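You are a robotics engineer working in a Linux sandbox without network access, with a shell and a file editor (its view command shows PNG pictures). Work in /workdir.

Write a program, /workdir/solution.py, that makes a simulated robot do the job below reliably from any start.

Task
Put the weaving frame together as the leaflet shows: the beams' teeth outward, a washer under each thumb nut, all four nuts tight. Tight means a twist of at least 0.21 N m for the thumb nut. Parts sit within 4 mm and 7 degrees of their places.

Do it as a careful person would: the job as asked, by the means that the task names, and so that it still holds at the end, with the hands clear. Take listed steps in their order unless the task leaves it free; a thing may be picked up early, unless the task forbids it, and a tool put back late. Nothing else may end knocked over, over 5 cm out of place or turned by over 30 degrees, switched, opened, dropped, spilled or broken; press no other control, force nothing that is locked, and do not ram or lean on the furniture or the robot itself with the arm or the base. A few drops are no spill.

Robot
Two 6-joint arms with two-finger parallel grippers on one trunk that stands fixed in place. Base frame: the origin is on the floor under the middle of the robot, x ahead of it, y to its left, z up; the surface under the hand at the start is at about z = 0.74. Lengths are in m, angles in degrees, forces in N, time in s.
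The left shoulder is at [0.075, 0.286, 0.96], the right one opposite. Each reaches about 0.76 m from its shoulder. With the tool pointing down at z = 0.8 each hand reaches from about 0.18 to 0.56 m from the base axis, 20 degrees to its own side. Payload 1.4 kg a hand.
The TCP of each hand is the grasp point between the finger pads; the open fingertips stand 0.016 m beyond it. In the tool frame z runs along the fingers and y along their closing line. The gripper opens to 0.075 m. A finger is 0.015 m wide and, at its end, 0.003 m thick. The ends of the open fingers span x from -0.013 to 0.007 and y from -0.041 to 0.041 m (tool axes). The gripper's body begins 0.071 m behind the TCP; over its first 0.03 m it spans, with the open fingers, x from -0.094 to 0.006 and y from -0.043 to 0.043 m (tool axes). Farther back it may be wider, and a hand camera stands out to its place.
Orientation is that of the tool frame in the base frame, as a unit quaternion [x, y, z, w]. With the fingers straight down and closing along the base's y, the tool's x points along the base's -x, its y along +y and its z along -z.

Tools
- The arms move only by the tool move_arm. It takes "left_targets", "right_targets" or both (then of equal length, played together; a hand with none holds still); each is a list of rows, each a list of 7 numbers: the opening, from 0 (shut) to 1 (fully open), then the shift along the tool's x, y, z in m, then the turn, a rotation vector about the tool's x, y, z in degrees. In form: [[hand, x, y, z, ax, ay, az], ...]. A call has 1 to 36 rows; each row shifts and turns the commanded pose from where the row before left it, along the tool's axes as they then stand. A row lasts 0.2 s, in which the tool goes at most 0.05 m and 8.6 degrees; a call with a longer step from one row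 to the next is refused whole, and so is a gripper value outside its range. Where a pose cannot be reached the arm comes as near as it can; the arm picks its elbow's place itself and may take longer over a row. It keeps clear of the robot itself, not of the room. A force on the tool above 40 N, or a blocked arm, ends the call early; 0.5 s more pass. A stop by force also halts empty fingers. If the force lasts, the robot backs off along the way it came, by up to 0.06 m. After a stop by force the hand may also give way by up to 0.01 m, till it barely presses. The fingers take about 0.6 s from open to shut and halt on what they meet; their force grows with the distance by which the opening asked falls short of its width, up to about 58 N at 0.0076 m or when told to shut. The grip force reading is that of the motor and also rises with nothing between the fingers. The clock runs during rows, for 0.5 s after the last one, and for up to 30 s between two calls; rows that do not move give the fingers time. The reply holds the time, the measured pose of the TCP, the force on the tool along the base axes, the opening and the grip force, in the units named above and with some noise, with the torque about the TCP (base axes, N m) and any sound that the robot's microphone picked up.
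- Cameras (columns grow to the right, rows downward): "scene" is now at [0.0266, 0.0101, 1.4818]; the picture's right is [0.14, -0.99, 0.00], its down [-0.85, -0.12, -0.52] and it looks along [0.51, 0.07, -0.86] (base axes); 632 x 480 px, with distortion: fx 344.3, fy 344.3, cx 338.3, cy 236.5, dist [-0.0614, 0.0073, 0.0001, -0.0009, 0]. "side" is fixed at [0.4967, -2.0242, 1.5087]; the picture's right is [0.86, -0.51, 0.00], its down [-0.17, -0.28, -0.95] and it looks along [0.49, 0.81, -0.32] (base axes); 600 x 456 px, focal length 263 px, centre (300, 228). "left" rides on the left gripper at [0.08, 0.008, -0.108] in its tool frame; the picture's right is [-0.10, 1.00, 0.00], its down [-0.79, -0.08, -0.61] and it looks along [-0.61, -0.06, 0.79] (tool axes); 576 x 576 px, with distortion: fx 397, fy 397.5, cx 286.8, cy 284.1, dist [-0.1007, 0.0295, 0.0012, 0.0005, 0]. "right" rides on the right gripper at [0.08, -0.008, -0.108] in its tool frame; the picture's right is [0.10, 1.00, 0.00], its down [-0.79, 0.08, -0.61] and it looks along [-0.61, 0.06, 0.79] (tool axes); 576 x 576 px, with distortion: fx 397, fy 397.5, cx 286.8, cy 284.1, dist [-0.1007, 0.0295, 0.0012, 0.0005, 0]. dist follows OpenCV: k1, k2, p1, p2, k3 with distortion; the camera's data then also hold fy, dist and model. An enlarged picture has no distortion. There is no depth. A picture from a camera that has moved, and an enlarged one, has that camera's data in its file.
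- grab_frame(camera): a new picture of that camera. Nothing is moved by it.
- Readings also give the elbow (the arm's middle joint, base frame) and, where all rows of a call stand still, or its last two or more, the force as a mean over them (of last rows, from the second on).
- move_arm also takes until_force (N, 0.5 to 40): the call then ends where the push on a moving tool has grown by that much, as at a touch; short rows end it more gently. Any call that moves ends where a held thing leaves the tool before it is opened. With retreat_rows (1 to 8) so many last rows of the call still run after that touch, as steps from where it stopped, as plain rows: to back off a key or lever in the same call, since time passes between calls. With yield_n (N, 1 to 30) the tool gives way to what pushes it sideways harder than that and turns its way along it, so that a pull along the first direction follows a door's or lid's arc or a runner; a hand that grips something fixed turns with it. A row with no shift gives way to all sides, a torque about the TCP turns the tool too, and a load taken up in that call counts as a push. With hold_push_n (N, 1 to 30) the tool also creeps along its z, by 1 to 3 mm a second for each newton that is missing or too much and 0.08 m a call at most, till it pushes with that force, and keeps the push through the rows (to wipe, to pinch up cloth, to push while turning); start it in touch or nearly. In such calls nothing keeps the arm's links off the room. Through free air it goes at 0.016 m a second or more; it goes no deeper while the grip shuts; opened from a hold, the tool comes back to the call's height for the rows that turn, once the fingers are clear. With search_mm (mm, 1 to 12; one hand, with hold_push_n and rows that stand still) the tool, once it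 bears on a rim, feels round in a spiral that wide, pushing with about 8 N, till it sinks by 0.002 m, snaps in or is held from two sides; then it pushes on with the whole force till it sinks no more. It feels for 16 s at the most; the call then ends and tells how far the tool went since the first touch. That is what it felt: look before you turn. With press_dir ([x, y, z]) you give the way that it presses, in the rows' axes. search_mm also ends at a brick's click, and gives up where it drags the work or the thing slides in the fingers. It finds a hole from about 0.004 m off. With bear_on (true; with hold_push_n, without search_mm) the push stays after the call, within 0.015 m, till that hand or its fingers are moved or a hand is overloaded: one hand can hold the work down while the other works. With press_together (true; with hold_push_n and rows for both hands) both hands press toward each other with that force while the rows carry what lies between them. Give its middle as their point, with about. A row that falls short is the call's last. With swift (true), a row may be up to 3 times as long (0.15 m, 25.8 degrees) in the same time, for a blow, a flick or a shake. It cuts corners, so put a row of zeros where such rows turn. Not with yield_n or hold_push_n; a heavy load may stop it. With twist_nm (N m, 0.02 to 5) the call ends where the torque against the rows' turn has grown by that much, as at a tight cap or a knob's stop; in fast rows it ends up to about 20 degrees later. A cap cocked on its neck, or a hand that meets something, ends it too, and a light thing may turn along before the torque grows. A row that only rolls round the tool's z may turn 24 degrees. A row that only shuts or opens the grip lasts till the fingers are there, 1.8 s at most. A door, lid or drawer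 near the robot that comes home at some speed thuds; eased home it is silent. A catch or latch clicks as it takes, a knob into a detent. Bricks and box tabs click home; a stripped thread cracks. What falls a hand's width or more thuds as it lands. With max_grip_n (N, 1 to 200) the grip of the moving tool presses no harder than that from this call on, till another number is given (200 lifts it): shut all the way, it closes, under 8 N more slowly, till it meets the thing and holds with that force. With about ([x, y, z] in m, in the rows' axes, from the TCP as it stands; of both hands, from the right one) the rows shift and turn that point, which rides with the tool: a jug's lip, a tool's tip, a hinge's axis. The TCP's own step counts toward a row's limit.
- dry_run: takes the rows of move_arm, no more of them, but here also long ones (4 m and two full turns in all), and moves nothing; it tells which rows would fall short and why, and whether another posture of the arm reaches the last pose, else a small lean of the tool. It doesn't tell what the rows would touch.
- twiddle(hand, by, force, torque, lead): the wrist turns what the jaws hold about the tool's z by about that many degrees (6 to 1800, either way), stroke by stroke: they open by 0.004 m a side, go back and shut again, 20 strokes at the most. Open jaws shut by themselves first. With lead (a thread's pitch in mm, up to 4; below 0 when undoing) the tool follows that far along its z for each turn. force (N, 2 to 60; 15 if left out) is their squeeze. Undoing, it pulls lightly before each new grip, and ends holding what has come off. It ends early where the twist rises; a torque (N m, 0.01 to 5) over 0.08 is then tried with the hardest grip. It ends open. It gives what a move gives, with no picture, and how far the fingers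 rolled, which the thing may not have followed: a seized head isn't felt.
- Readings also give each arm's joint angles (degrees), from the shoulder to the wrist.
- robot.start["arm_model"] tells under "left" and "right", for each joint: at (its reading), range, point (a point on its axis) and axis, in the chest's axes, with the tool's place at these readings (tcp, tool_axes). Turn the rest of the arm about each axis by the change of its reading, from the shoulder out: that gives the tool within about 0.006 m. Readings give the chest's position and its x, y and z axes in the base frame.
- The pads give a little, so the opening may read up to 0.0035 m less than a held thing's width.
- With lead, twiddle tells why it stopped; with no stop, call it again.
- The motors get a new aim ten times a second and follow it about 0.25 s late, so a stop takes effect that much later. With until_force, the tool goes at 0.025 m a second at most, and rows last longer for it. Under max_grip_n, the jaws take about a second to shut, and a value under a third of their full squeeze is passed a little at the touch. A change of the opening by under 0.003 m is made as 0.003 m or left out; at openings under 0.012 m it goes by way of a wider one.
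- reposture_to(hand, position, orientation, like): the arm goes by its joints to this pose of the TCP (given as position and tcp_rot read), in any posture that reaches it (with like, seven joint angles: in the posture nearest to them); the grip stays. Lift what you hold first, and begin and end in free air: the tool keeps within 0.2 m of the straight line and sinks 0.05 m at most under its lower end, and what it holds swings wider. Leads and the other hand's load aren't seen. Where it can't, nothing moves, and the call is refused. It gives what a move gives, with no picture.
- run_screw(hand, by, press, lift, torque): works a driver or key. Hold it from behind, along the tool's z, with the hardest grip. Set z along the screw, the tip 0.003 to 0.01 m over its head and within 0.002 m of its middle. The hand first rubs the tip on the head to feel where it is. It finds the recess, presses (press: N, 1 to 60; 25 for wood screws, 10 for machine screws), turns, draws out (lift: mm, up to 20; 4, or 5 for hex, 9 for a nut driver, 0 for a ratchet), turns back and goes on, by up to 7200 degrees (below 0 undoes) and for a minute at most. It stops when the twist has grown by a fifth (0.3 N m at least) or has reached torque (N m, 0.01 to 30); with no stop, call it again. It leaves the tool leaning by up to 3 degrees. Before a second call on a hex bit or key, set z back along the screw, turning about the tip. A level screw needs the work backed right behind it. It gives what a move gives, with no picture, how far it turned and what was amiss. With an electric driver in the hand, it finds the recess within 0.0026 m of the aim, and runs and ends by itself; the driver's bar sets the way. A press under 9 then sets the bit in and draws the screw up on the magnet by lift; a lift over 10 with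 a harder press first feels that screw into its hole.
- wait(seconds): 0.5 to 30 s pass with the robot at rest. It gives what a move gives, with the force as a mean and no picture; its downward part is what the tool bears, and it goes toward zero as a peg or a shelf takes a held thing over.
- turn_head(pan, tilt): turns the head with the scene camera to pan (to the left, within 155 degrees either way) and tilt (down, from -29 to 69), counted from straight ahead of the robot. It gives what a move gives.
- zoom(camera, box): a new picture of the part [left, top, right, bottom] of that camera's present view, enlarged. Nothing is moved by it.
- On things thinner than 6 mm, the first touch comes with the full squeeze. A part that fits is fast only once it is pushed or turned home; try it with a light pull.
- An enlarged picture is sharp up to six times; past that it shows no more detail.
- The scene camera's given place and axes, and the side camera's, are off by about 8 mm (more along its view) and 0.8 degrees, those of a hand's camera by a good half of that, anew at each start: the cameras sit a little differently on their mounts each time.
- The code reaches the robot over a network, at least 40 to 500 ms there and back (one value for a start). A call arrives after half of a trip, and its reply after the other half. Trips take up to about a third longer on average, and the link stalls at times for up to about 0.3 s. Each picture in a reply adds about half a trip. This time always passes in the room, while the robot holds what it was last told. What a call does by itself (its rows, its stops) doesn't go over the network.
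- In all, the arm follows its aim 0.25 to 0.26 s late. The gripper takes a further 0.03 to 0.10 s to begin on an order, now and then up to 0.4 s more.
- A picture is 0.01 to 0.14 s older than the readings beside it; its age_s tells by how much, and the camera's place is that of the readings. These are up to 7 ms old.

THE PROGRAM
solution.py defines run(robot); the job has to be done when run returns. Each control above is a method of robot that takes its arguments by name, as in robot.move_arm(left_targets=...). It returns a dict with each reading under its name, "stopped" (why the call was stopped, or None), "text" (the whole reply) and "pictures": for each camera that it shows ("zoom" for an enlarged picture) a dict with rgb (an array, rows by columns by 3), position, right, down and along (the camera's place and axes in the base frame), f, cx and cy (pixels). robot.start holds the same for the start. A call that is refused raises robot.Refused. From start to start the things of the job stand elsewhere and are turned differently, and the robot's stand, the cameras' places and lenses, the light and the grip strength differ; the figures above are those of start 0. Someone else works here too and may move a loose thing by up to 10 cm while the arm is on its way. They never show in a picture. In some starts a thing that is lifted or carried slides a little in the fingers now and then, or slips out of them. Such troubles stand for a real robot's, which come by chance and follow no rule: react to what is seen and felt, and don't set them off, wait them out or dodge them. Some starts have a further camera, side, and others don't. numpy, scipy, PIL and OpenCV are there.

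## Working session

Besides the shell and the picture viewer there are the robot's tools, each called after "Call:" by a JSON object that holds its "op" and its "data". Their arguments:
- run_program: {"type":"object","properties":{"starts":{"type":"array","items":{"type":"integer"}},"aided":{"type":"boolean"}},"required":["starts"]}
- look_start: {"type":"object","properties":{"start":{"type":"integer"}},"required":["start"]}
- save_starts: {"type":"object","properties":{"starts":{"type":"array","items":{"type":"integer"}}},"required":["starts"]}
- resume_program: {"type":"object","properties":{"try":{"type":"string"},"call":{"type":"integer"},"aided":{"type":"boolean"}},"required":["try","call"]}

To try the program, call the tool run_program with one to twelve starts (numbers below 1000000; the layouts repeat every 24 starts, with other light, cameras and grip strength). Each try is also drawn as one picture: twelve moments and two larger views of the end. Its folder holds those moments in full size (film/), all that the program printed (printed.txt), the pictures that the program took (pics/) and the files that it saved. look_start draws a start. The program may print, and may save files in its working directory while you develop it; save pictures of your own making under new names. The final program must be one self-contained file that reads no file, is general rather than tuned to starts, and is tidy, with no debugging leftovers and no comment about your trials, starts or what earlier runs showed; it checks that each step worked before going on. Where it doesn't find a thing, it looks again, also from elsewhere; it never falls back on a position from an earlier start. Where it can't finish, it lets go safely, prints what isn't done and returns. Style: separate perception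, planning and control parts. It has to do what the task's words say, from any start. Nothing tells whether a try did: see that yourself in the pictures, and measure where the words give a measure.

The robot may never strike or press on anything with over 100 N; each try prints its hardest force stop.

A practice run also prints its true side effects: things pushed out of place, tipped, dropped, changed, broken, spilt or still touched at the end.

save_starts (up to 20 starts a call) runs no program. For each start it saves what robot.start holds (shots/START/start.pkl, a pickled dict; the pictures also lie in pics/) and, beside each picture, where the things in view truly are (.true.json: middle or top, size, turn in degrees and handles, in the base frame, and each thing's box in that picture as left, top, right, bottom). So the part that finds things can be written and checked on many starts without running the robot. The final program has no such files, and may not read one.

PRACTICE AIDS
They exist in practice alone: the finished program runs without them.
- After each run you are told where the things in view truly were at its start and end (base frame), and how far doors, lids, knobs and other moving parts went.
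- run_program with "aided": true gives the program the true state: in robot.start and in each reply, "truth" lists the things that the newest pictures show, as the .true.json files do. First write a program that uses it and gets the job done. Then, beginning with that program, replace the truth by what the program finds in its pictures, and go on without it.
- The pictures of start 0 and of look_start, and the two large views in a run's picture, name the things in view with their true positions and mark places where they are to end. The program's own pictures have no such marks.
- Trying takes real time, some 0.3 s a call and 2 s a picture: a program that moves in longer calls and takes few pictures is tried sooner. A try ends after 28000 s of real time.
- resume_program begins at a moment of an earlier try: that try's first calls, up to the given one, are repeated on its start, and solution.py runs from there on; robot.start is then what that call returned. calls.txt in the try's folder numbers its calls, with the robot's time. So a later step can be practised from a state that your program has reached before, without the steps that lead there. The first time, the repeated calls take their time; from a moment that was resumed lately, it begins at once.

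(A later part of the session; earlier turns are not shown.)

```bash
cd /workdir; cat src/30_vision.py
```

```text
# ======================================================================================
# Perception: pictures, and fitting the edges of shapes to them
# ======================================================================================
class Picture:
    """A picture with its lens. Camera axes: x to the right, y down, z along the view."""

    def __init__(self, data):
        self.rgb = np.asarray(data["rgb"], np.uint8)
        self.smooth = cv2.GaussianBlur(self.rgb.astype(np.float32), (0, 0), 0.7)
        self.height, self.width = self.rgb.shape[:2]
        self.focal = np.array([data["f"], data.get("fy") or data["f"]], float)
        self.centre = np.array([data["cx"], data["cy"]], float)
        self.dist = np.zeros(5) if data.get("dist") is None else np.array(data["dist"], float)
        self.white = np.array([220.0, 195, 150])
        axes = np.c_[data["right"], data["down"], data["along"]]
        self.read_pose = frame(data["position"], Rotation.from_matrix(axes).as_matrix())

    def project(self, points):
        """Pixels of points given in camera axes."""
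        x, y = np.clip(points[:, :2] / np.maximum(points[:, 2:], 1e-3), -1.8, 1.8).T
        k1, k2, p1, p2, k3 = self.dist
        r2 = x * x + y * y
        radial = 1 + r2 * (k1 + r2 * (k2 + r2 * k3))
        bent = np.c_[x * radial + 2 * p1 * x * y + p2 * (r2 + 2 * x * x),
                     y * radial + p1 * (r2 + 2 * y * y) + 2 * p2 * x * y]
        return bent * self.focal + self.centre

    def rays(self, pixels):
        """Lines of sight of pixels, in camera axes, with z = 1."""
        pixels = np.atleast_2d(pixels).astype(float)
        rays = np.c_[(pixels - self.centre) / self.focal, np.ones(len(pixels))]
        for _ in range(8):
            rays[:, :2] += (pixels - self.project(rays)) / self.focal
        return rays

    def holds(self, pixels, border=3):
        return ((pixels >= border) & (pixels <= [self.width - 1 - border, self.height - 1 - border])).all(1)

    def may_show(self, shape, T):
        """Whether any of a shape, at pose T in camera axes, can be in the picture."""
        centre = apply(T, shape.centre)
        half = np.maximum(self.centre, [self.width, self.height] - self.centre) / self.focal * 1.2
        return bool(np.all(np.abs(centre[:2]) - half * centre[2] < shape.radius * np.hypot(1, half)))

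    def colours(self, pixels):
        """Colours at an array of pixels (..., 2)."""
        grid = pixels.reshape(len(pixels), -1, 2).astype(np.float32)
        found = cv2.remap(self.smooth, grid, None, cv2.INTER_LINEAR, borderMode=cv2.BORDER_REPLICATE)
        return found.reshape(pixels.shape[:-1] + (3,))

    def meets(self, camera, pixels, height):
        """Where the lines of sight of pixels meet a level plane."""
        rays = self.rays(pixels) @ camera[:3, :3].T
        return camera[:3, 3] + rays * ((height - camera[2, 3]) / np.minimum(rays[:, 2:], -0.05))

    def likeness(self, colours, palette):
        """How well colours (..., 3) suit a part's palette, from 0 to 1; `white` is the board's colour here."""
        red, green, blue = np.moveaxis(np.log((colours + 3) / (self.white + 3), dtype=np.float32), -1, 0)
        values, best = (red - green, blue - green, green), 0
        for ranges in palette:
            inside = [np.minimum(value - low, high - value) / blur
                      for value, (low, high), blur in zip(values, ranges, (0.05, 0.05, 0.15))]
            best = np.maximum(best, np.clip(np.min(inside, 0) + 0.7, 0, 1))
        return best

    def shows(self, camera, points):
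        """Colours at points of the room (..., 3); black outside the picture."""
        seen = apply(inverse(camera), points.reshape(-1, 3))
        pixels = self.project(seen)
        inside = (self.holds(pixels, 0) & (seen[:, 2] > 0)).reshape(points.shape[:-1] + (1,))
        return self.colours(pixels.reshape(points.shape[:-1] + (2,))) * inside


def mosaic(tiles):
    """Joins enlarged pictures of one view into one picture."""
    focal = float(np.median([tile["f"] for tile in tiles]))
    spans = [(np.array([[0, 0], tile["rgb"].shape[1::-1]]) - [tile["cx"], tile["cy"]]) * focal / tile["f"]
             for tile in tiles]
    low = np.min([span[0] for span in spans], 0)
    size = tuple(int(n) for n in np.max([span[1] for span in spans], 0) - low)
    total, weight = np.zeros(size[::-1] + (3,), np.float32), np.zeros(size[::-1], np.float32)
    for tile, span in zip(tiles, spans):
        warp = np.c_[np.eye(2) * focal / tile["f"], span[0] - low]
        inward = cv2.distanceTransform(np.pad(np.ones(tile["rgb"].shape[:2], np.uint8)[2:-2, 2:-2], 2), cv2.DIST_C, 3)
        share = cv2.warpAffine(inward, warp, size)
        total += cv2.warpAffine(tile["rgb"], warp, size, flags=cv2.INTER_CUBIC) * share[..., None]
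        weight += share
    rgb = total / np.maximum(weight, 1e-6)[..., None]
    return Picture(dict(tiles[0], rgb=rgb.round(), f=focal, cx=-low[0], cy=-low[1]))


def hidden(points, scenery):
    """Which points (camera axes) the scenery hides: a list of (shape, pose in camera axes, growth)."""
    lost = np.zeros(len(points), bool)
    rays, ranges = unit(points), np.linalg.norm(points, axis=1)

    def passing(index, centre, radius):
        along = np.clip(rays[index] @ centre, 0, ranges[index])
        return index[np.linalg.norm(rays[index] * along[:, None] - centre, axis=1) < radius]

    for shape, T, grow in scenery:
        near = passing(np.flatnonzero(~lost), apply(T, shape.centre), shape.radius + 2 * abs(grow))
        if len(near):
            back = inverse(T)
            for solid in shape.solids:
                index = passing(near, apply(T, solid.centre), solid.radius + 2 * abs(grow))
                if len(index):
                    lost[index] |= solid.blocks(apply(back, points[index]), back[:3, 3], grow)
    return lost


class Trace:
    """Points on the visible edges of a shape in one picture, and the picture's edges near them."""
    CHOICES = 3
    MODEL_ERROR = 0.17 * MM

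    def __init__(self, picture, shape, T, scenery, spacing=5.0):
        """T is the shape's pose in camera axes."""
        self.picture = picture
        eye = inverse(T)[:3, 3]
        sight = unit(eye - (shape.a + shape.b) / 2)
        first, second = (sight * shape.first).sum(1), (sight * shape.second).sum(1)
        outline = (first > 0) != (second > 0)
        shown = np.flatnonzero(outline | ~shape.round & (np.maximum(first, second) > 0.05))
        a, b = apply(T, shape.a[shown]), apply(T, shape.b[shown])
        length = np.linalg.norm(picture.project(a) - picture.project(b), axis=1)
        length[np.maximum(a[:, 2], b[:, 2]) < 0.02] = 0
        marks = np.r_[0, np.cumsum(np.minimum(length, 4000))]
        stations = np.arange(spacing / 2, marks[-1], spacing)
        which = np.searchsorted(marks, stations) - 1
        edge = shown[which]
        share = (stations - marks[which]) / (marks[which + 1] - marks[which])
        run = shape.b[edge] - shape.a[edge]
        local = shape.a[edge] + run * share[:, None]
        seen = apply(T, local)
        keep = np.flatnonzero(picture.holds(picture.project(seen)) & (seen[:, 2] > 0.02))
        keep = keep[~hidden(seen[keep], scenery)]
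        self.edge, self.share, self.local = edge[keep], share[keep], local[keep]
        self.weight, self.distinct = shape.weight[self.edge], shape.distinct[self.edge]
        self.outline = outline[self.edge]
        self.pixels = picture.project(seen[keep])
        along = unit(picture.project(apply(T, self.local + unit(run[keep]) * 1e-4)) - self.pixels)
        self.normals = np.c_[along[:, 1], -along[:, 0]]
        outward = (shape.first + shape.second)[self.edge]
        out = picture.project(apply(T, self.local + outward * 1e-4)) - self.pixels
        self.normals *= np.where((out * self.normals).sum(1) < 0, -1, 1)[:, None]

    def __len__(self):
        return len(self.local)

    def beside(self, distance):
        """Pixels at a distance outside the shape's outline, or inside if that is negative."""
        return (self.pixels + self.normals * distance)[self.outline]

    def search(self, reach):
        """Finds the strongest edges within reach (pixels) to either side of each point."""
        reach = int(math.ceil(reach))
        offsets = np.arange(-reach - 2, reach + 3)
        line = self.pixels[:, None] + self.normals[:, None] * offsets[:, None]
        along = self.normals[:, None, ::-1] * [1.5, -1.5]
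        strips = [self.picture.colours(line + along * k) for k in (-1, 0, 1)]
        profile = sum(strips) / 3
        slope = np.linalg.norm(profile[:, 2:] - profile[:, :-2], axis=2) / 2
        askew = np.linalg.norm(strips[2] - strips[0], axis=2)[:, 2:-2] / 3
        before, here, after = slope[:, :-2], slope[:, 1:-1], slope[:, 2:]
        peak = (here >= before) & (here > after) & (here > 3) & (askew < 0.6 * here) & self.picture.holds(
            line[:, 2:-2].reshape(-1, 2), 2).reshape(here.shape)
        place = offsets[2:-2] + 0.5 * (before - after) / np.minimum(before - 2 * here + after, -1e-6)
        strength = np.where(peak, here, 0)
        best = np.argsort(-strength, axis=1)[:, :self.CHOICES]
        self.strength = np.take_along_axis(strength, best, 1)
        self.places = np.take_along_axis(place, best, 1) + (self.pixels * self.normals).sum(1)[:, None]

    def equations(self, T, tolerance):
        """Misfits (pixels) at pose T, their weights, and their slopes for shifts in camera axes."""
        seen = apply(T, self.local)
        misfits = (self.picture.project(seen) * self.normals).sum(1)[:, None] - self.places
        allowed = np.hypot(tolerance, self.MODEL_ERROR * self.picture.focal[0] / seen[:, 2:])
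        trust = self.strength / (self.strength + 8) / (1 + (misfits / allowed) ** 2) ** 2
        pick = trust.argmax(1)[:, None]
        misfit, trust = np.take_along_axis(misfits, pick, 1)[:, 0], np.take_along_axis(trust, pick, 1)[:, 0]
        scale = self.normals * self.picture.focal / seen[:, 2:]
        slope = np.c_[scale, -(scale * seen[:, :2]).sum(1) / seen[:, 2]]
        return misfit, trust * self.weight * (self.distinct | (tolerance < 1)), slope, seen


class Relief:
    """How strongly a picture shows edges of each direction, blurred so that a rough outline finds them."""
    DIRECTIONS = 8

    def __init__(self, picture, step):
        """Step is the size of its cells, in pixels."""
        self.step = step
        size = (picture.width // step, picture.height // step)
        self.small = cv2.resize(picture.smooth[:size[1] * step, :size[0] * step], size, interpolation=cv2.INTER_AREA)
        dx, dy = cv2.Sobel(self.small, -1, 1, 0) / 8, cv2.Sobel(self.small, -1, 0, 1) / 8
        angles = np.arange(self.DIRECTIONS) * math.pi / self.DIRECTIONS
        across = np.array([np.linalg.norm(dx * math.cos(a) + dy * math.sin(a), axis=2) for a in angles])
        edges = np.maximum(across - np.roll(across, self.DIRECTIONS // 2, 0), 0)
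        self.maps = np.array([cv2.GaussianBlur(e / (e + 10), (0, 0), 0.8) for e in edges])

    def sums(self, maps, layers, pixels, weights, shifts):
        """The weighted mean of the maps over some points, for each shift (in cells) of those."""
        cells = np.round((pixels + 0.5) / self.step - 0.5).astype(np.int32)
        x = np.clip(cells[:, :1] + shifts[:, 0], 0, maps.shape[2] - 1)
        y = np.clip(cells[:, 1:] + shifts[:, 1], 0, maps.shape[1] - 1)
        return weights @ maps[layers[:, None], y, x] / max(weights.sum(), 1e-9)

    def match(self, traces, shifts):
        pixels, normals, weights = (np.concatenate([getattr(t, name) for t in traces])
                                    for name in ("pixels", "normals", "weight"))
        layers = np.round(np.arctan2(normals[:, 1], normals[:, 0]) * self.DIRECTIONS / math.pi).astype(int)
        return self.sums(self.maps, layers % self.DIRECTIONS, pixels, weights.astype(np.float32), shifts)


def shifts_within(span, step=1):
    line = np.arange(-(int(span) // step) * step, int(span) + 1, step, dtype=np.int32)
    return np.stack(np.meshgrid(line, line), -1).reshape(-1, 2)


def rounds(doubt):
    """The (reach, tolerance) in pixels of each round of a fit that may start off by so many pixels."""
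    reach = min(max(doubt, 6.0), 36.0)
    return [(r, r / 2.4) for r in reach / 2.0 ** np.arange(4) if r > 4.4] + [(3, 0.9)]


class Unknown:
    """A pose to be fitted, with what is known of it before, and the shapes that move with it."""

    def __init__(self, pose, spread=None, pieces=()):
        self.prior, self.pose, self.spread, self.pieces = pose, pose, spread, list(pieces)
        self.stiffness = np.eye(6) * 1e12 if spread is None else np.linalg.inv(spread)
        self.count = self.support = 0.0   # of its edge points: how many are in view, how well they match
        self.presence = 0.0               # the like for its outline, which shows in any light: about 1 if it is there
        self.rim = np.zeros((0, 2))       # pixels just inside its outline


class Fit:
    """Fits the pose of a camera's carrier, and of the things that it sees, to the edges in a picture."""
    WORTH = 0.25   # of one edge point, per square pixel: neighbours err alike
    BLUR = 0.6     # pixels by which a whole outline may seem swollen or shrunk

    def __init__(self, picture, viewer, mount, things, screens=(), spacing=5.0):
        """Screens are shapes that only hide: (shape, pose in camera axes, growth)."""
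        self.picture, self.viewer, self.mount, self.spacing = picture, viewer, mount, spacing
        self.things, self.screens = list(things), list(screens)

    def traces(self, spacing=None):
        back = inverse(self.viewer.pose @ self.mount)
        pieces = [(i, shape, local, back @ thing.pose @ local)
                  for i, thing in enumerate(self.things) for shape, local in thing.pieces]
        scenery = self.screens + [(shape, T, -0.1 * MM) for _, shape, _, T in pieces]
        found = [(i, local, Trace(self.picture, shape, T, scenery, spacing or self.spacing))
                 for i, shape, local, T in pieces if self.picture.may_show(shape, T)]
        return [item for item in found if len(item[2])]

    def run(self, schedule):
        unknowns = [self.viewer] + self.things
        for reach, tolerance in schedule:
            traces = self.traces()
            for _, _, trace in traces:
                trace.search(reach)
            for _ in range(5):
                H, g = self.normal_equations(traces, tolerance)
                for unknown, step in zip(unknowns, np.linalg.solve(H, -g).reshape(-1, 6)):
                    unknown.pose = nudged(unknown.pose, step)
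        spread = np.linalg.inv(H)
        for i, unknown in enumerate(unknowns):
            unknown.spread = spread[6 * i:6 * i + 6, 6 * i:6 * i + 6]
        for i, thing in enumerate(self.things):
            thing.rim = np.concatenate([np.zeros((0, 2))] + [trace.beside(-2.5) for j, _, trace in traces if j == i])
        self.viewer.count = sum(thing.count for thing in self.things)
        self.viewer.support = sum(thing.count * thing.support for thing in self.things) / max(self.viewer.count, 1e-9)
        return self

    def normal_equations(self, traces, tolerance):
        unknowns = [self.viewer] + self.things
        H, g = np.zeros((6 * len(unknowns),) * 2), np.zeros(6 * len(unknowns))
        for i, unknown in enumerate(unknowns):
            H[6 * i:6 * i + 6, 6 * i:6 * i + 6] = unknown.stiffness
            g[6 * i:6 * i + 6] = unknown.stiffness @ step_between(unknown.prior, unknown.pose)
        camera = self.viewer.pose @ self.mount
        counts, matched = np.zeros((2, len(self.things), 2))
        for i, local, trace in traces:
            pose = self.things[i].pose
            misfit, weight, slope, seen = trace.equations(inverse(camera) @ pose @ local, tolerance)
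            slope, points = slope @ camera[:3, :3].T, apply(camera, seen)
            J = np.c_[-slope, np.cross(slope, points - self.viewer.pose[:3, 3]),
                      slope, np.cross(points - pose[:3, 3], slope)]
            index = np.r_[0:6, 6 * i + 6:6 * i + 12]
            worth = self.WORTH * weight
            swelling = worth * trace.outline / math.sqrt(worth @ trace.outline + self.BLUR ** -2)
            H[np.ix_(index, index)] += J.T @ (J * worth[:, None]) - np.outer(swelling @ J, swelling @ J)
            g[index] += J.T @ (misfit * worth) - (swelling @ J) * (swelling @ misfit)
            emphasis = np.c_[np.ones(len(trace)), np.where(trace.outline, 1, 0.25) * trace.distinct]
            counts[i] += trace.weight @ emphasis
            matched[i] += weight @ emphasis
        for thing, count, match in zip(self.things, counts, matched):
            thing.count, thing.support = count[0], match[0] / max(count[0], 1e-9)
            thing.presence = match[1] / max(count[1], 8) / 0.65
        return H, g

    def sweep(self, span):
        """Likely poses of the viewer when the picture may be off by up to span pixels, best first."""
        relief, shifts = Relief(self.picture, 4), shifts_within(span / 4)
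        start, found = self.viewer.pose, []
        for roll, advance in itertools.product((-6, -4, -2, 0, 2, 4, 6), (-14, 0, 14)):
            camera = start @ self.mount @ at(z=advance, yaw=roll)
            self.viewer.pose = camera @ inverse(self.mount)
            traces = [trace for _, _, trace in self.traces(12)]
            if traces:
                scores = relief.match(traces, shifts)
                x, y = shifts[scores.argmax()] * relief.step / self.picture.focal
                found.append((scores.max(), camera @ frame(R=rot([y, -x, 0])) @ inverse(self.mount)))
        self.viewer.pose = start
        return [pose for _, pose in sorted(found, key=lambda item: -item[0])]
```

```bash
cd /workdir; cat src/32_finding.py; 
```

```text
# ======================================================================================
# Perception: finding the board and the parts
# ======================================================================================
SURE, LIKELY, STILL_THERE, FAINT = 0.85, 0.6, 0.45, 0.33   # marks of a fit


def level_grid(T, half_x, half_y, cell):
    """Points of the plane z = 0 of a frame, as an array (x, y, 3)."""
    x, y = np.meshgrid(np.arange(-half_x, half_x + 1e-9, cell), np.arange(-half_y, half_y + 1e-9, cell), indexing="ij")
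    return apply(T, np.stack([x, y, 0 * x], -1))


def find_board(picture):
    """The board's rough pose: the rectangle of its size that is lighter than its surroundings all round."""
    cell, band = 0.005, 3
    half = np.round(BOARD_HALF / cell).astype(int)
    best = (12.0, None)
    for yaw in range(-30, 31, 2):
        origin = frame((0.5, 0, BOARD_TOP)) @ turn(EZ, yaw)
        points = level_grid(origin, 0.45, 0.85, cell)
        red = picture.shows(picture.read_pose, points)[..., 0]
        rises = []
        for axis, size in ((0, (2 * half[1], band)), (1, (band, 2 * half[0]))):
            strip = cv2.blur(red, size)
            rises += [np.roll(strip, side * (half[axis] - 2), axis) - np.roll(strip, side * (half[axis] + 2), axis)
                      for side in (-1, 1)]
        score = (np.min(rises, 0) + np.mean(rises, 0))[half[0]:-half[0], half[1]:-half[1]] / 2
        if score.max() > best[0]:
            x, y = np.unravel_index(score.argmax(), score.shape) + half
            best = (score.max(), frame(points[x, y], origin[:3, :3]))
    return best[1]


def set_white(picture, camera, board, scenery=()):
    """Takes the board's colour in this picture as its white, if enough of the board shows."""
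    points = level_grid(board, 0.15, 0.41, 0.008).reshape(-1, 3)
    colours = picture.shows(camera, points[None])[0]
    lit = np.flatnonzero((colours[:, 0] > 90) & (colours[:, 2] < colours[:, 1]))
    lit = lit[~hidden(apply(inverse(camera), points[lit]), scenery)]
    plain = lit[colours[lit].max(1) < 250]
    if len(plain) > 30:
        tint = np.median(colours[plain] / colours[plain, 1:2], 0)
        picture.white = tint * np.median(colours[lit, 2]) / tint[2]


def mark_of(part, kind, picture):
    """How well a fitted part agrees with the picture in edges and colour: about 1 if it is really there."""
    if part.count < 10 or not len(part.rim):
        return 0.0
    colour = picture.likeness(picture.colours(part.rim[None]), kind.colours).mean()
    return float(part.support * (0.6 + 0.8 * colour) / kind.contrast)


def bar_flanks(picture, T, screens, ends=False):
    """How much of the bar's colour shows just inside its outline and just outside: all round, or at its ends alone."""
    trace = Trace(picture, BAR.shape, T, screens + [(BAR.shape, T, -0.1 * MM)], 2)
    if not trace.outline.any():
        return np.zeros(2)
    sweep = picture.project(apply(T @ at(1), trace.local)) - trace.pixels
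    weights = (np.abs((sweep * trace.normals).sum(1)) if ends else trace.weight)[trace.outline]
    colours = picture.colours(np.array([trace.beside(-2.5), trace.beside(3)]))
    return picture.likeness(colours, BAR.colours) @ weights / (weights.sum() + 10 * ends)


def bar_slide(picture, T, screens, choices, ends=False):
    """The slide along its axis with which the bar's colour fills its outline clearly better: grooves mislead edges."""
    fillings = {x: bar_flanks(picture, T @ at(x), screens, ends) @ (1, -1) + 0.05 * (x == 0) for x in choices}
    best = max(fillings, key=fillings.get)
    return at(best if fillings[best] > 0.62 * ends else 0)


def attitudes(kind, any_tilt):
    """Rotations to try for a part: the ways it can lie, at all headings, or else all tilts."""
    if not any_tilt:
        step = min(15.0, math.degrees(5 * MM / kind.shape.radius))
        return [(turn(EZ, yaw) @ rest)[:3, :3] for rest in kind.rests for yaw in kind.headings(rest, step)]
    small = kind.shape.radius < 0.05
    tilts = np.arange(18, 91 if kind is WASHER else 180, 18) if small else (9, 18, 28)
    rolls = kind.headings(kind.rests[0], 30 if kind is NUT else 18 if small else 4)
    return [(turn((math.cos(a), math.sin(a), 0), tilt) @ turn(EZ, roll))[:3, :3] for tilt in tilts for roll in rolls
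            for a in np.linspace(0, 2 * math.pi, 4 + int(16 * math.sin(math.radians(tilt))), endpoint=False)]


class Finder:
    """Finds parts in one picture whose camera pose is known."""

    def __init__(self, picture, camera, board, screens=()):
        self.picture, self.camera, self.board, self.screens = picture, camera, board, list(screens)
        self.back = inverse(camera)
        ahead = picture.meets(camera, np.array([picture.width, picture.height]) / 2, BOARD_TOP)[0]
        scale = picture.focal[0] / apply(self.back, ahead)[2]
        self.relief = Relief(picture, max(1, int(round(1.3 * MM * scale))))
        self.cell = self.relief.step / scale
        self.scenery, self.grounds = [], []

    def find(self, kind, wanted, known, guesses, doubted=()):
        """Up to `wanted` more parts of a kind; guesses are tried first, as (pose, lies flat, bonus on its mark).

        A part has to show more clearly at a doubted spot.
        """
        known, candidates, found = list(known), [], []
        self.take_in(known)
        likeness = self.picture.likeness(self.relief.small, kind.colours)

        def accept(least):
            for mark, body in sorted(candidates, key=lambda item: -item[0]):
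                mark -= (SURE - LIKELY) * any(np.linalg.norm(body.middle - spot) < 0.01 for spot in doubted)
                if mark > least and len(found) < wanted and not any(self.clash(body, other) for other in known + found):
                    found.append(body)
            self.take_in(known + found)

        for pose, level, bonus in guesses:
            mark, body = self.judge(kind, pose, level, 1.5)
            candidates += [(mark + bonus, body)] if level else [(mark - 0.1, body)] + self.settle(kind, body.pose)
        accept(SURE)
        for any_tilt in (False, True):
            tried = []
            while len(found) < wanted and len(tried) < wanted + (1 if any_tilt else 4):
                fresh = [seed for seed in self.seeds(kind, found + known)
                         if all(np.linalg.norm(seed - old) > 8 * self.relief.step for old in tried)]
                if not fresh:
                    break
                tried.append(fresh[0])
                candidates += self.search(kind, fresh[0], likeness, any_tilt)
                accept(SURE)
        accept(LIKELY)
        return found

    def find_frame(self, pieces, near):
        """The best fit of the base with what is seated on it, as (shape, pose in its frame), flat and near a pose."""
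        def fitted(pose, doubt):
            whole = Unknown(pose, lying_spread(8, 4), pieces)
            Fit(self.picture, Unknown(self.camera), np.eye(4), [whole], self.screens).run(rounds(doubt))
            return whole

        relief, shifts, rough = Relief(self.picture, 3 * self.relief.step), shifts_within(6), []
        for yaw, spot in itertools.product(range(-36, 37, 3), level_grid(np.eye(4), 0.12, 0.12, 0.04).reshape(-1, 3)):
            pose = shifted(near @ turn(EZ, yaw), spot)
            scores = relief.match([Trace(self.picture, shape, self.back @ pose @ local, [], 3 * relief.step)
                                   for shape, local in pieces if shape.radius > 0.1], shifts)
            middle = self.picture.project(apply(self.back, pose[None, :3, 3]))
            moved = self.picture.meets(self.camera, middle + shifts[scores.argmax()] * relief.step, pose[2, 3])
            rough.append((scores.max(), frame(moved[0], pose[:3, :3])))
        fits = [fitted(near, 6)] + [fitted(pose, 14) for _, pose in sorted(rough, key=lambda item: -item[0])[:8]]
        return max(fits, key=lambda whole: whole.presence)

    def take_in(self, bodies):
        """Takes note of the known bodies: they hide things, and things lie on them, or under those that lean."""
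        self.scenery = self.screens + [(b.kind.shape, self.back @ b.pose, -0.1 * MM) for b in [self.board] + bodies]
        lying = [body for body in bodies if body.level or body.place is not None]
        self.grounds = [Terrain().with_bodies([self.board] + some).grown(-Terrain.CELL) for some in (bodies, lying)]

    def clash(self, one, other):
        """Whether two bodies would be inside each other, or are one thing taken for two at different distances."""
        apart = one.middle - other.middle
        if one.kind is other.kind:
            aside = np.linalg.norm(np.cross(apart, unit(one.middle - self.camera[:3, 3])))
            return np.linalg.norm(apart) < 0.015 or aside < 0.008
        return other.kind.shape.distance(apply(inverse(other.pose), one.middle[None]))[0] < -5 * MM

    def seeds(self, kind, bodies):
        """Pixels where the kind's colour gathers on or near the board, away from the known bodies."""
        likeness = self.picture.likeness(self.relief.small, kind.colours[:1])
        free = np.ones(likeness.shape, np.uint8)
        for body in bodies:
            for solid in body.kind.shape.solids:
                outline = self.picture.project(apply(self.back @ body.pose, solid.corners)) / self.relief.step
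                cv2.fillConvexPoly(free, cv2.convexHull(outline.astype(np.int32)), 0)
        radius = kind.shape.radius / self.cell
        mass = cv2.GaussianBlur(likeness * cv2.erode(free, np.ones((3, 3))), (0, 0), radius * 0.45)
        peaks = np.argwhere((mass == cv2.dilate(mass, np.ones((int(radius) | 1,) * 2))) & (mass > 0.06))
        if not len(peaks):
            return []
        pixels = (peaks[:, ::-1] + 0.5) * self.relief.step
        spots = apply(inverse(self.board.pose), self.picture.meets(self.camera, pixels, BOARD_TOP + 0.01))
        off = np.linalg.norm(np.maximum(np.abs(spots[:, :2]) - BOARD_HALF, 0), axis=1)
        rank = mass[tuple(peaks.T)] / (1 + (off / 0.04) ** 2)
        return [pixels[i] for i in np.argsort(-rank) if off[i] < 0.16]

    def search(self, kind, seed, likeness, any_tilt):
        """The best few fits of a part near a pixel, as (mark, body)."""
        span = kind.shape.radius * 0.6 / self.cell + 3
        shifts = shifts_within(span, 1 if span < 14 else 2)
        middle = self.picture.meets(self.camera, seed, BOARD_TOP + 0.012)[0]
        rough = []
        for R in attitudes(kind, any_tilt):
            pose = frame(middle - R @ kind.shape.centre, R)
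            trace = Trace(self.picture, kind.shape, self.back @ pose, [], (3 + span / 12) * self.relief.step)
            if trace.outline.sum() > 5:
                layers, weights = np.zeros(trace.outline.sum(), int), np.ones(trace.outline.sum())
                inner, outer = (self.relief.sums(likeness[None], layers, rim, weights, shifts)
                                for rim in (trace.beside(k * self.relief.step) for k in (-2, 3)))
                scores = self.relief.match([trace], shifts) + 0.25 * (inner - 0.5 * outer)
                moved = self.picture.meets(self.camera, seed + shifts[scores.argmax()] * self.relief.step, middle[2])
                rough.append((scores.max(), shifted(pose, moved[0] - middle)))
        rough.sort(key=lambda item: -item[0])
        fitted = [self.refine(kind, pose, spread_of(4, 9), []) for _, pose in rough[:12 if any_tilt else 5]]
        for _, part in fitted[:3] if kind is BAR else ():
            slide = bar_slide(self.picture, self.back @ part.pose, self.screens, range(-72, 73, 3))
            fitted.append(self.refine(kind, part.pose @ slide, spread_of(4, 9), []))
        fitted.sort(key=lambda item: -item[0])
        return [result for _, unknown in fitted[:2] for result in self.settle(kind, unknown.pose)]

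    def refine(self, kind, pose, spread, scenery):
        part = Unknown(pose, spread, [(kind.shape, np.eye(4))])
        Fit(self.picture, Unknown(self.camera), np.eye(4), [part], scenery, 3).run(rounds(6) * 2)
        whole = Trace(self.picture, kind.shape, self.back @ part.pose, [], 3).weight.sum()
        spill = bar_flanks(self.picture, self.back @ part.pose, self.screens)[1] if kind is BAR else 0.0
        return mark_of(part, kind, self.picture) * min(1.0, 0.6 + 0.6 * part.count / max(whole, 1)) * (1 - spill), part

    def judge(self, kind, pose, level, leeway_mm):
        spread = lying_spread(leeway_mm, 3) if level else spread_of(leeway_mm, 4)
        mark, part = self.refine(kind, pose, spread, self.scenery)
        body = Body(kind, part.pose, level)
        if not level:
            sight = unit(body.middle - self.camera[:3, 3]) * 6 * MM
            body.spread[:3, :3] += np.outer(sight, sight)
        return mark, body

    def settle(self, kind, pose):
        """A part's fits when it is slid along the line of sight until it rests on something."""
        axis = EZ if kind.axis is None else kind.axis
        ups = np.array([(rest @ spin)[2, :3] for rest in kind.rests for spin in kind.spins])
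        up = ups[(ups @ pose[2, :3]).argmax()]
        if kind.axis is not None and not axis @ EZ:
            up = unit(pose[2, :3] - axis * (pose[2, :3] @ axis))
        middle = apply(pose, kind.shape.centre)
        lean = angle_between(pose[:3, :3] @ up, EZ)
        tries = [(pose, False)] if lean > 2.5 else []
        if lean < 10:
            tries.append((turned_about(pose, middle, aligning(pose[:3, :3] @ up, EZ)), True))
        results = []
        for pose, level in tries:
            under = Terrain.underside(kind.shape, pose)
            under = under[np.argsort(under[:, 2])][::max(1, len(under) // 600)]
            slides = unit(middle - self.camera[:3, 3]) * np.arange(-70, 40, 0.5)[:, None] * MM
            rests = {}
            for gaps in (ground.clearance(under + slides[:, None]) for ground in self.grounds):
                touching = np.flatnonzero((gaps[:-1] > 0) & (gaps[1:] <= 0) & (gaps[:-1] < 2 * MM))
                rests.update({i: shifted(pose, slides[i] - EZ * gaps[i]) for i in touching[-2:]})
            for rest in rests.values():
                mark, body = self.judge(kind, rest, level, 1)
                results.append((mark + 0.06 * level, body))
        return results
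```

```bash
cd /workdir; cat src/34_tracking.py; 
```

```text
# ======================================================================================
# Perception: keeping the scene and the hands up to date
# ======================================================================================
class Setback(Exception):
    """A step has not worked out; the scene has to be looked over again."""


def obstacles(picture, camera, scene):
    """A height map of what stands beside and behind the board: wherever the bench's own colour is hidden."""
    terrain = Terrain()
    cells = np.stack(np.mgrid[0:Terrain.SIZE[0]:2, 0:Terrain.SIZE[1]:2], -1) * Terrain.CELL + Terrain.CORNER
    points = np.insert(cells, 2, BENCH_TOP, axis=2)
    local = apply(inverse(scene.board.pose), points)
    beyond = (np.abs(local[..., :2]) - BOARD_HALF).max(-1)
    logs = np.log(picture.shows(camera, points) + 3)
    tint = logs[..., [0, 2]] - logs[..., 1:2]
    bench = np.median(tint[(beyond > 0.01) & (beyond < 0.03)], 0)
    hidden_bench = (np.linalg.norm(tint - bench, axis=2) > 0.17) & (beyond > 0.012) & (local[..., 0] > -0.12)
    for part in scene.parts:
        corners = picture.project(apply(inverse(camera) @ part.pose, part.kind.shape.corners))
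        outline = picture.meets(camera, corners, BENCH_TOP)
        hull = cv2.convexHull(((outline[:, 1::-1] - Terrain.CORNER[::-1]) / Terrain.CELL / 2).astype(np.int32))
        hidden_bench &= cv2.fillConvexPoly(np.ones(beyond.shape, np.uint8), hull, 0) > 0
    taken = cv2.morphologyEx(hidden_bench.astype(np.uint8), cv2.MORPH_OPEN, np.ones((7, 7))) > 0
    behind = (local[..., 0] > BOARD_HALF[0]) & (np.abs(local[..., 1]) < BOARD_HALF[1]) | (local[..., 0] > 0.3)
    inward = cv2.distanceTransform(taken.astype(np.uint8), cv2.DIST_L2, 3) * 2 * Terrain.CELL
    heights = BENCH_TOP + taken * np.where(behind, 0.36, np.clip(0.04 + inward, 0.062, 0.11))
    heights[(cells[..., 0] < 0.12) & (np.abs(cells[..., 1]) < 0.17)] = 1.3   # the robot's own trunk
    terrain.heights[:] = np.kron(heights, np.ones((2, 2)))
    return terrain


def finger_mount(pictures, mount):
    """The hand camera's pose in the tool frame, corrected by where the open fingertips show in its pictures."""
    lens = pictures[0]
    grey = np.max([picture.smooth.max(2) for picture in pictures], axis=0)   # only the fingers are dark in all
    tips = np.array([[5.5, -38.8, 16], [5.5, 38.8, 16]]) * MM
    roots = np.array([[0, -42, -40], [0, 42, -40]]) * MM
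    back, rays = inverse(mount), []
    for tip, root in zip(tips, roots):
        expected, neck, inside = lens.project(apply(back, [tip, tip * [1, 1.05, 0], root]))
        ahead = unit(expected - neck)
        across = np.array([ahead[1], -ahead[0]])
        along, aside = np.arange(-70, 50, 0.2), np.arange(-50, 50, 0.2)
        grid = expected + along[:, None, None] * ahead + aside[:, None] * across
        patch = cv2.remap(grey, grid.astype(np.float32), None, cv2.INTER_LINEAR)
        level = np.percentile(patch, (5, 80)) @ (0.55, 0.45)
        labels = cv2.connectedComponents((patch < level).astype(np.uint8))[1]
        finger = labels == np.bincount(labels[0], labels[0] > 0).argmax()
        end = np.flatnonzero(finger.any(1)).max()
        section = aside[finger[max(end - 14, 0)]]
        if end > len(along) - 5 or not 5 < np.ptp(section) < 14:
            return None
        rays.append(unit(lens.rays(expected + along[end] * ahead + section.mean() * across)[0]) @ mount[:3, :3].T)
    planes = [np.eye(3) - np.outer(ray, ray) for ray in rays]
    position = np.linalg.solve(sum(planes), sum(plane @ tip for plane, tip in zip(planes, tips)))
    return frame(position, mount[:3, :3]) if np.linalg.norm(position - mount[:3, 3]) < 0.025 else None


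class Eyes:
    """Takes pictures and brings the scene and the arms' calibration up to date with them."""
    TILE = np.array([158, 120])

    def __init__(self, robot, scene):
        self.robot, self.scene = robot, scene

    def picture(self, camera, box=None):
        if box is None:
            return self.robot.grab_frame(camera=camera)["pictures"][camera]
        return self.robot.zoom(camera=camera, box=[int(edge) for edge in box])["pictures"]["zoom"]

    def find_board(self):
        """Turns the head to the board and fixes the board's pose, which all else is measured against."""
        for pan, tilt in ((8, 57), (35, 55), (-25, 55), (8, 40)):
            self.robot.turn_head(pan=pan, tilt=tilt)
            picture = Picture(self.picture("scene"))
            rough = find_board(picture)
            for pose in () if rough is None else (rough, rough @ turn(EZ, 180)):
                board = Unknown(pose, lying_spread(20, 2), [(BOARD.shape, np.eye(4))])
                viewer = Unknown(picture.read_pose, spread_of(9, 0.8))
                Fit(picture, viewer, np.eye(4), [board], spacing=3).run(rounds(12))
                if board.support > 0.42:
                    self.scene.board = Body(BOARD, board.pose)
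                    self.robot.turn_head(pan=heading(board.pose[:3, 3] - viewer.pose[:3, 3]), tilt=57)
                    return
        raise Setback("the board is not in sight")

    def survey(self):
        """Finds the base and all loose parts with the scene camera."""
        scene = self.scene
        whole = Picture(self.picture("scene"))
        board = Unknown(scene.board.pose, None, [(BOARD.shape, np.eye(4))])
        viewer = Unknown(whole.read_pose, spread_of(12, 1))
        Fit(whole, viewer, np.eye(4), [board], spacing=3).run(rounds(20))
        region = level_grid(scene.board.pose @ at(10), 0.23, 0.55, 0.01).reshape(-1, 3)
        pixels = whole.project(apply(inverse(viewer.pose), region))
        low, high = np.maximum(pixels.min(0), 0), np.minimum(pixels.max(0), [whole.width, whole.height])
        counts = np.ceil((high - low - 8) / (self.TILE - 8)).astype(int)
        corners = itertools.product(*(np.linspace(a, b, n) for a, b, n in zip(low, high - self.TILE, counts)))
        close = mosaic([self.picture("scene", np.r_[corner, corner + self.TILE]) for corner in corners])
        Fit(close, viewer, np.eye(4), [board]).run(rounds(12))
        if board.support < 0.35:
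            scene.board = None
            raise Setback("the board does not show where it was")
        set_white(close, viewer.pose, scene.board.pose)
        finder = Finder(close, viewer.pose, scene.board)
        self.find_base(finder)
        for part in scene.seated(BAR) + scene.seated(BLOCK) + scene.seated(COMB):   # nothing holds these down
            finder.take_in([scene.base] + [other for other in scene.seated() if other is not part])
            if finder.judge(part.kind, part.pose, True, 1.5)[0] < LIKELY:
                part.set_loose()
        earlier = scene.loose()
        scene.parts = [part for part in scene.parts if part not in earlier]
        self.find_parts(finder, earlier)
        scene.surroundings = obstacles(whole, viewer.pose, scene)

    def find_base(self, finder):
        scene = self.scene
        base = scene.base or Body(BASE, scene.board.pose @ BASE.holders[0])
        pieces = [(BASE.shape, np.eye(4))] + [(part.kind.shape, part.local) for part in scene.seated()]
        found = finder.find_frame(pieces, base.pose)
        if found.presence < 0.5:
            raise Setback("the base is not in sight")
        scene.base, base.local, base.spread = base, found.pose, lying_spread(1, 1.5)

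    def find_parts(self, finder, earlier=(), kinds=(BEAM, COMB, BLOCK, BAR, NUT, WASHER)):
        """Adds to the scene the missing parts that a finder can see."""
        scene = self.scene
        for kind in kinds:
            seats = [scene.place_pose(kind, place) @ at(z=kind.thread / MM) for place in scene.vacant(kind)]
            guesses = [(pose, True, 0.15) for pose in seats + [scene.board.pose @ holder for holder in kind.holders]]
            guesses += [(part.pose, part.level, 0.0) for part in earlier if part.kind is kind]
            doubted = [spot for other, spot in scene.doubted if other is kind]
            if scene.missing(kind):
                for part in finder.find(kind, scene.missing(kind), [scene.base] + scene.parts, guesses, doubted):
                    scene.parts.append(part)
                    scene.seat(part)

    def screens(self, arm, camera):
        """What hides the bench from a hand's camera: the hands, and what this one holds."""
        screens = [(arm.shape, inverse(arm.mount), 2.5 * MM)]
        screens.append((arm.partner.shape, inverse(camera) @ arm.partner.pose, 6 * MM))
        if arm.load is not None:
            screens.append((arm.load.kind.shape, inverse(arm.mount) @ arm.load.local, 1.5 * MM))
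        return screens

    def look(self, arm, focus=None, pressing=False):
        """Goes over a new picture of a hand's camera; if that does not fit, over another, once the hand rests."""
        with contextlib.suppress(Setback):
            return self.go_over(arm, Picture(self.picture(arm.side)), focus, pressing)
        arm.note(self.robot.wait(seconds=0.5))
        return self.go_over(arm, Picture(self.picture(arm.side)), focus, pressing)

    def go_over(self, arm, picture, focus=None, pressing=False):
        """Updates the hand, its load and the things in its picture; returns the focus's mark.

        A hand that presses on something bends, so the arm's calibration does not learn from it.
        """
        scene = self.scene
        tool, spread = arm.calibration.estimate()
        spread = spread + spread_of(2, 0.5) * pressing
        bodies = [scene.board, scene.base] + scene.loose() + [p for p in scene.seated() if p is focus]
        bodies = [b for b in bodies if b in (scene.board, scene.base)
                  or picture.may_show(b.kind.shape, inverse(tool @ arm.mount) @ b.pose)]

        def prepared(start, freedom=0.2):
            things = [Unknown(b.pose, self.leeway(b, b is focus, freedom), [(b.kind.shape, np.eye(4))]) for b in bodies]
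            things[1].pieces += [(p.kind.shape, p.local) for p in scene.seated() if p is not focus]
            viewer = Unknown(tool, spread)
            viewer.pose = start
            return Fit(picture, viewer, arm.mount, things, self.screens(arm, start @ arm.mount))

        doubt = 3 * picture.focal[0] / 0.17 * math.sqrt(np.trace(spread[:3, :3]) / 3 + (0.8 * MM) ** 2)
        fit = prepared(tool).run(rounds(doubt + picture.focal[0] / 60))
        if doubt > 25 or fit.viewer.support < 0.33:
            starts = prepared(tool).sweep(min(max(2 * doubt, 40), 130))[:3]
            starts = [prepared(start, 0).run(rounds(14) + rounds(30)).viewer.pose for start in starts]
            fit = max([fit] + [prepared(start).run(rounds(14)) for start in starts], key=lambda f: f.viewer.support)
        if fit.things[1].count > 120 and fit.things[1].presence < LIKELY:
            wider = prepared(tool, 3).run(rounds(30))
            if wider.things[1].presence > max(fit.things[1].presence + 0.15, LIKELY):
                fit = wider
        if fit.viewer.support < 0.25 and fit.viewer.count > 40:
            raise Setback(f"the {arm.side} hand's picture does not match the scene")
        if fit.things[1].count > 120 and fit.things[1].presence < FAINT:
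            raise Setback("the base is not where it was")
        if not pressing:
            arm.calibration.learn(fit.viewer.pose, fit.viewer.spread)
        arm.bend = step_between(arm.calibration.estimate()[0], fit.viewer.pose)
        camera = fit.viewer.pose @ arm.mount
        picture.white = arm.lens.white
        covers = [(b.kind.shape, inverse(camera) @ b.pose, 2 * MM) for b in bodies + scene.seated()]
        set_white(picture, camera, scene.board.pose, fit.screens + covers[1:])
        arm.lens.white, arm.view = picture.white, picture
        marks = {}
        for body, thing in zip(bodies[1:], fit.things[1:]):
            marks[body] = thing.presence
            if thing.presence > (STILL_THERE if body is focus else LIKELY):
                body.put(thing.pose, body.carrier)
                body.spread = thing.spread
        if arm.load is not None:
            marks[arm.load] = self.fit_load(arm, picture, camera)
        if marks.get(focus, 0.0) > FAINT and focus.kind is BAR:
            screens = fit.screens[:2] + [cover for cover in covers if cover[0] is BLOCK.shape]
            slide = bar_slide(picture, inverse(camera) @ focus.pose, screens, range(-15, 16), ends=True)
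            focus.local = focus.local @ slide
        return marks.get(focus, 0.0)

    @staticmethod
    def leeway(body, in_focus, freedom):
        """The covariance that a body starts a fit with, if things may have moved by `freedom` mm; a bar rolls."""
        if body.kind is BOARD or not freedom:
            return None
        shift = max(freedom, 3 if body.kind is BAR and body.level else in_focus)
        turning = math.degrees(shift * MM / body.kind.shape.radius)
        return body.spread + (lying_spread if body.level else spread_of)(shift, turning)

    def fit_load(self, arm, picture, camera):
        """Updates how the load sits in the fingers, where it may have slid; returns its mark."""
        load, scene = arm.load, self.scene
        screens = [(arm.shape, inverse(arm.mount), 0.8 * MM)]
        screens += [(body.kind.shape, inverse(camera) @ body.pose, -0.2 * MM)
                    for body in [scene.board, scene.base] + scene.seated()]
        shape, back = load.kind.shape, inverse(arm.mount)

        def fitted(start, spread):
            part = Unknown(load.local, spread, [(shape, np.eye(4))])
            part.pose = start
            Fit(picture, Unknown(np.eye(4)), arm.mount, [part], screens, 3).run(rounds(7))
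            return part

        pivot = EZ * 0.012
        falling = np.r_[arm.pose[2, :3] * [1, 0, 1], 0, 0, 0]
        swinging = np.r_[np.cross(EY, load.local[:3, 3] - pivot), EY]
        sliding = np.array([falling * 4 * MM, np.r_[EZ, 0, 0, 0] * 1.5 * MM, swinging * 0.2])
        sliding = sliding.T @ sliding
        part = fitted(load.local, load.spread + sliding * 0.003 + spread_of(0.05, 0.2))
        if part.count < 10:   # it is hidden, so nothing speaks against it
            return LIKELY
        relief, rough = Relief(picture, 2), []
        shifts = np.array(list(itertools.product((-1, 0, 1), range(-16, 17))), np.int32)
        for tilt in np.arange(-6, 7) * 2.2 * MM / shape.radius:
            pose = turned_about(load.local, pivot, EY * tilt)
            trace = Trace(picture, shape, back @ pose, screens + [(shape, back @ pose, -0.1 * MM)], 4)
            if len(trace):
                scores = relief.match([trace], shifts)
                slide = shifts[scores.argmax(), 1] * relief.step / picture.focal[1] * apply(back, pivot)[2]
                rough.append((scores.max(), shifted(pose, arm.mount[:3, 1] * [slide, 0, slide])))
        for pose in [load.local] + [pose for _, pose in sorted(rough, key=lambda item: -item[0])[:3]]:
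            slid = fitted(pose, load.spread + sliding + spread_of(0.4, 1))
            margin = 0.1 + 0.015 * gap(part.pose, slid.pose)[1]
            if slid.presence > max(part.presence + margin, LIKELY):
                part = slid
        if part.presence > STILL_THERE:
            load.local, load.spread = part.pose, part.spread
        return part.presence

    def finder(self, arm):
        """A finder for a hand's last picture."""
        camera = arm.pose @ arm.mount
        return Finder(arm.view, camera, self.scene.board, self.screens(arm, camera))

    def find_again(self, arm, part):
        """Searches a hand's last picture for a loose part that is not as it was thought to be; True if it shows."""
        scene, finder = self.scene, self.finder(arm)
        others = [scene.base] + [p for p in scene.loose() + scene.seated() if p is not part]
        found = finder.find(part.kind, 1, others, [(part.pose, part.level, 0.0)])
        for body in found:
            part.local, part.level, part.spread = body.local, body.level, body.spread
        return bool(found)
```

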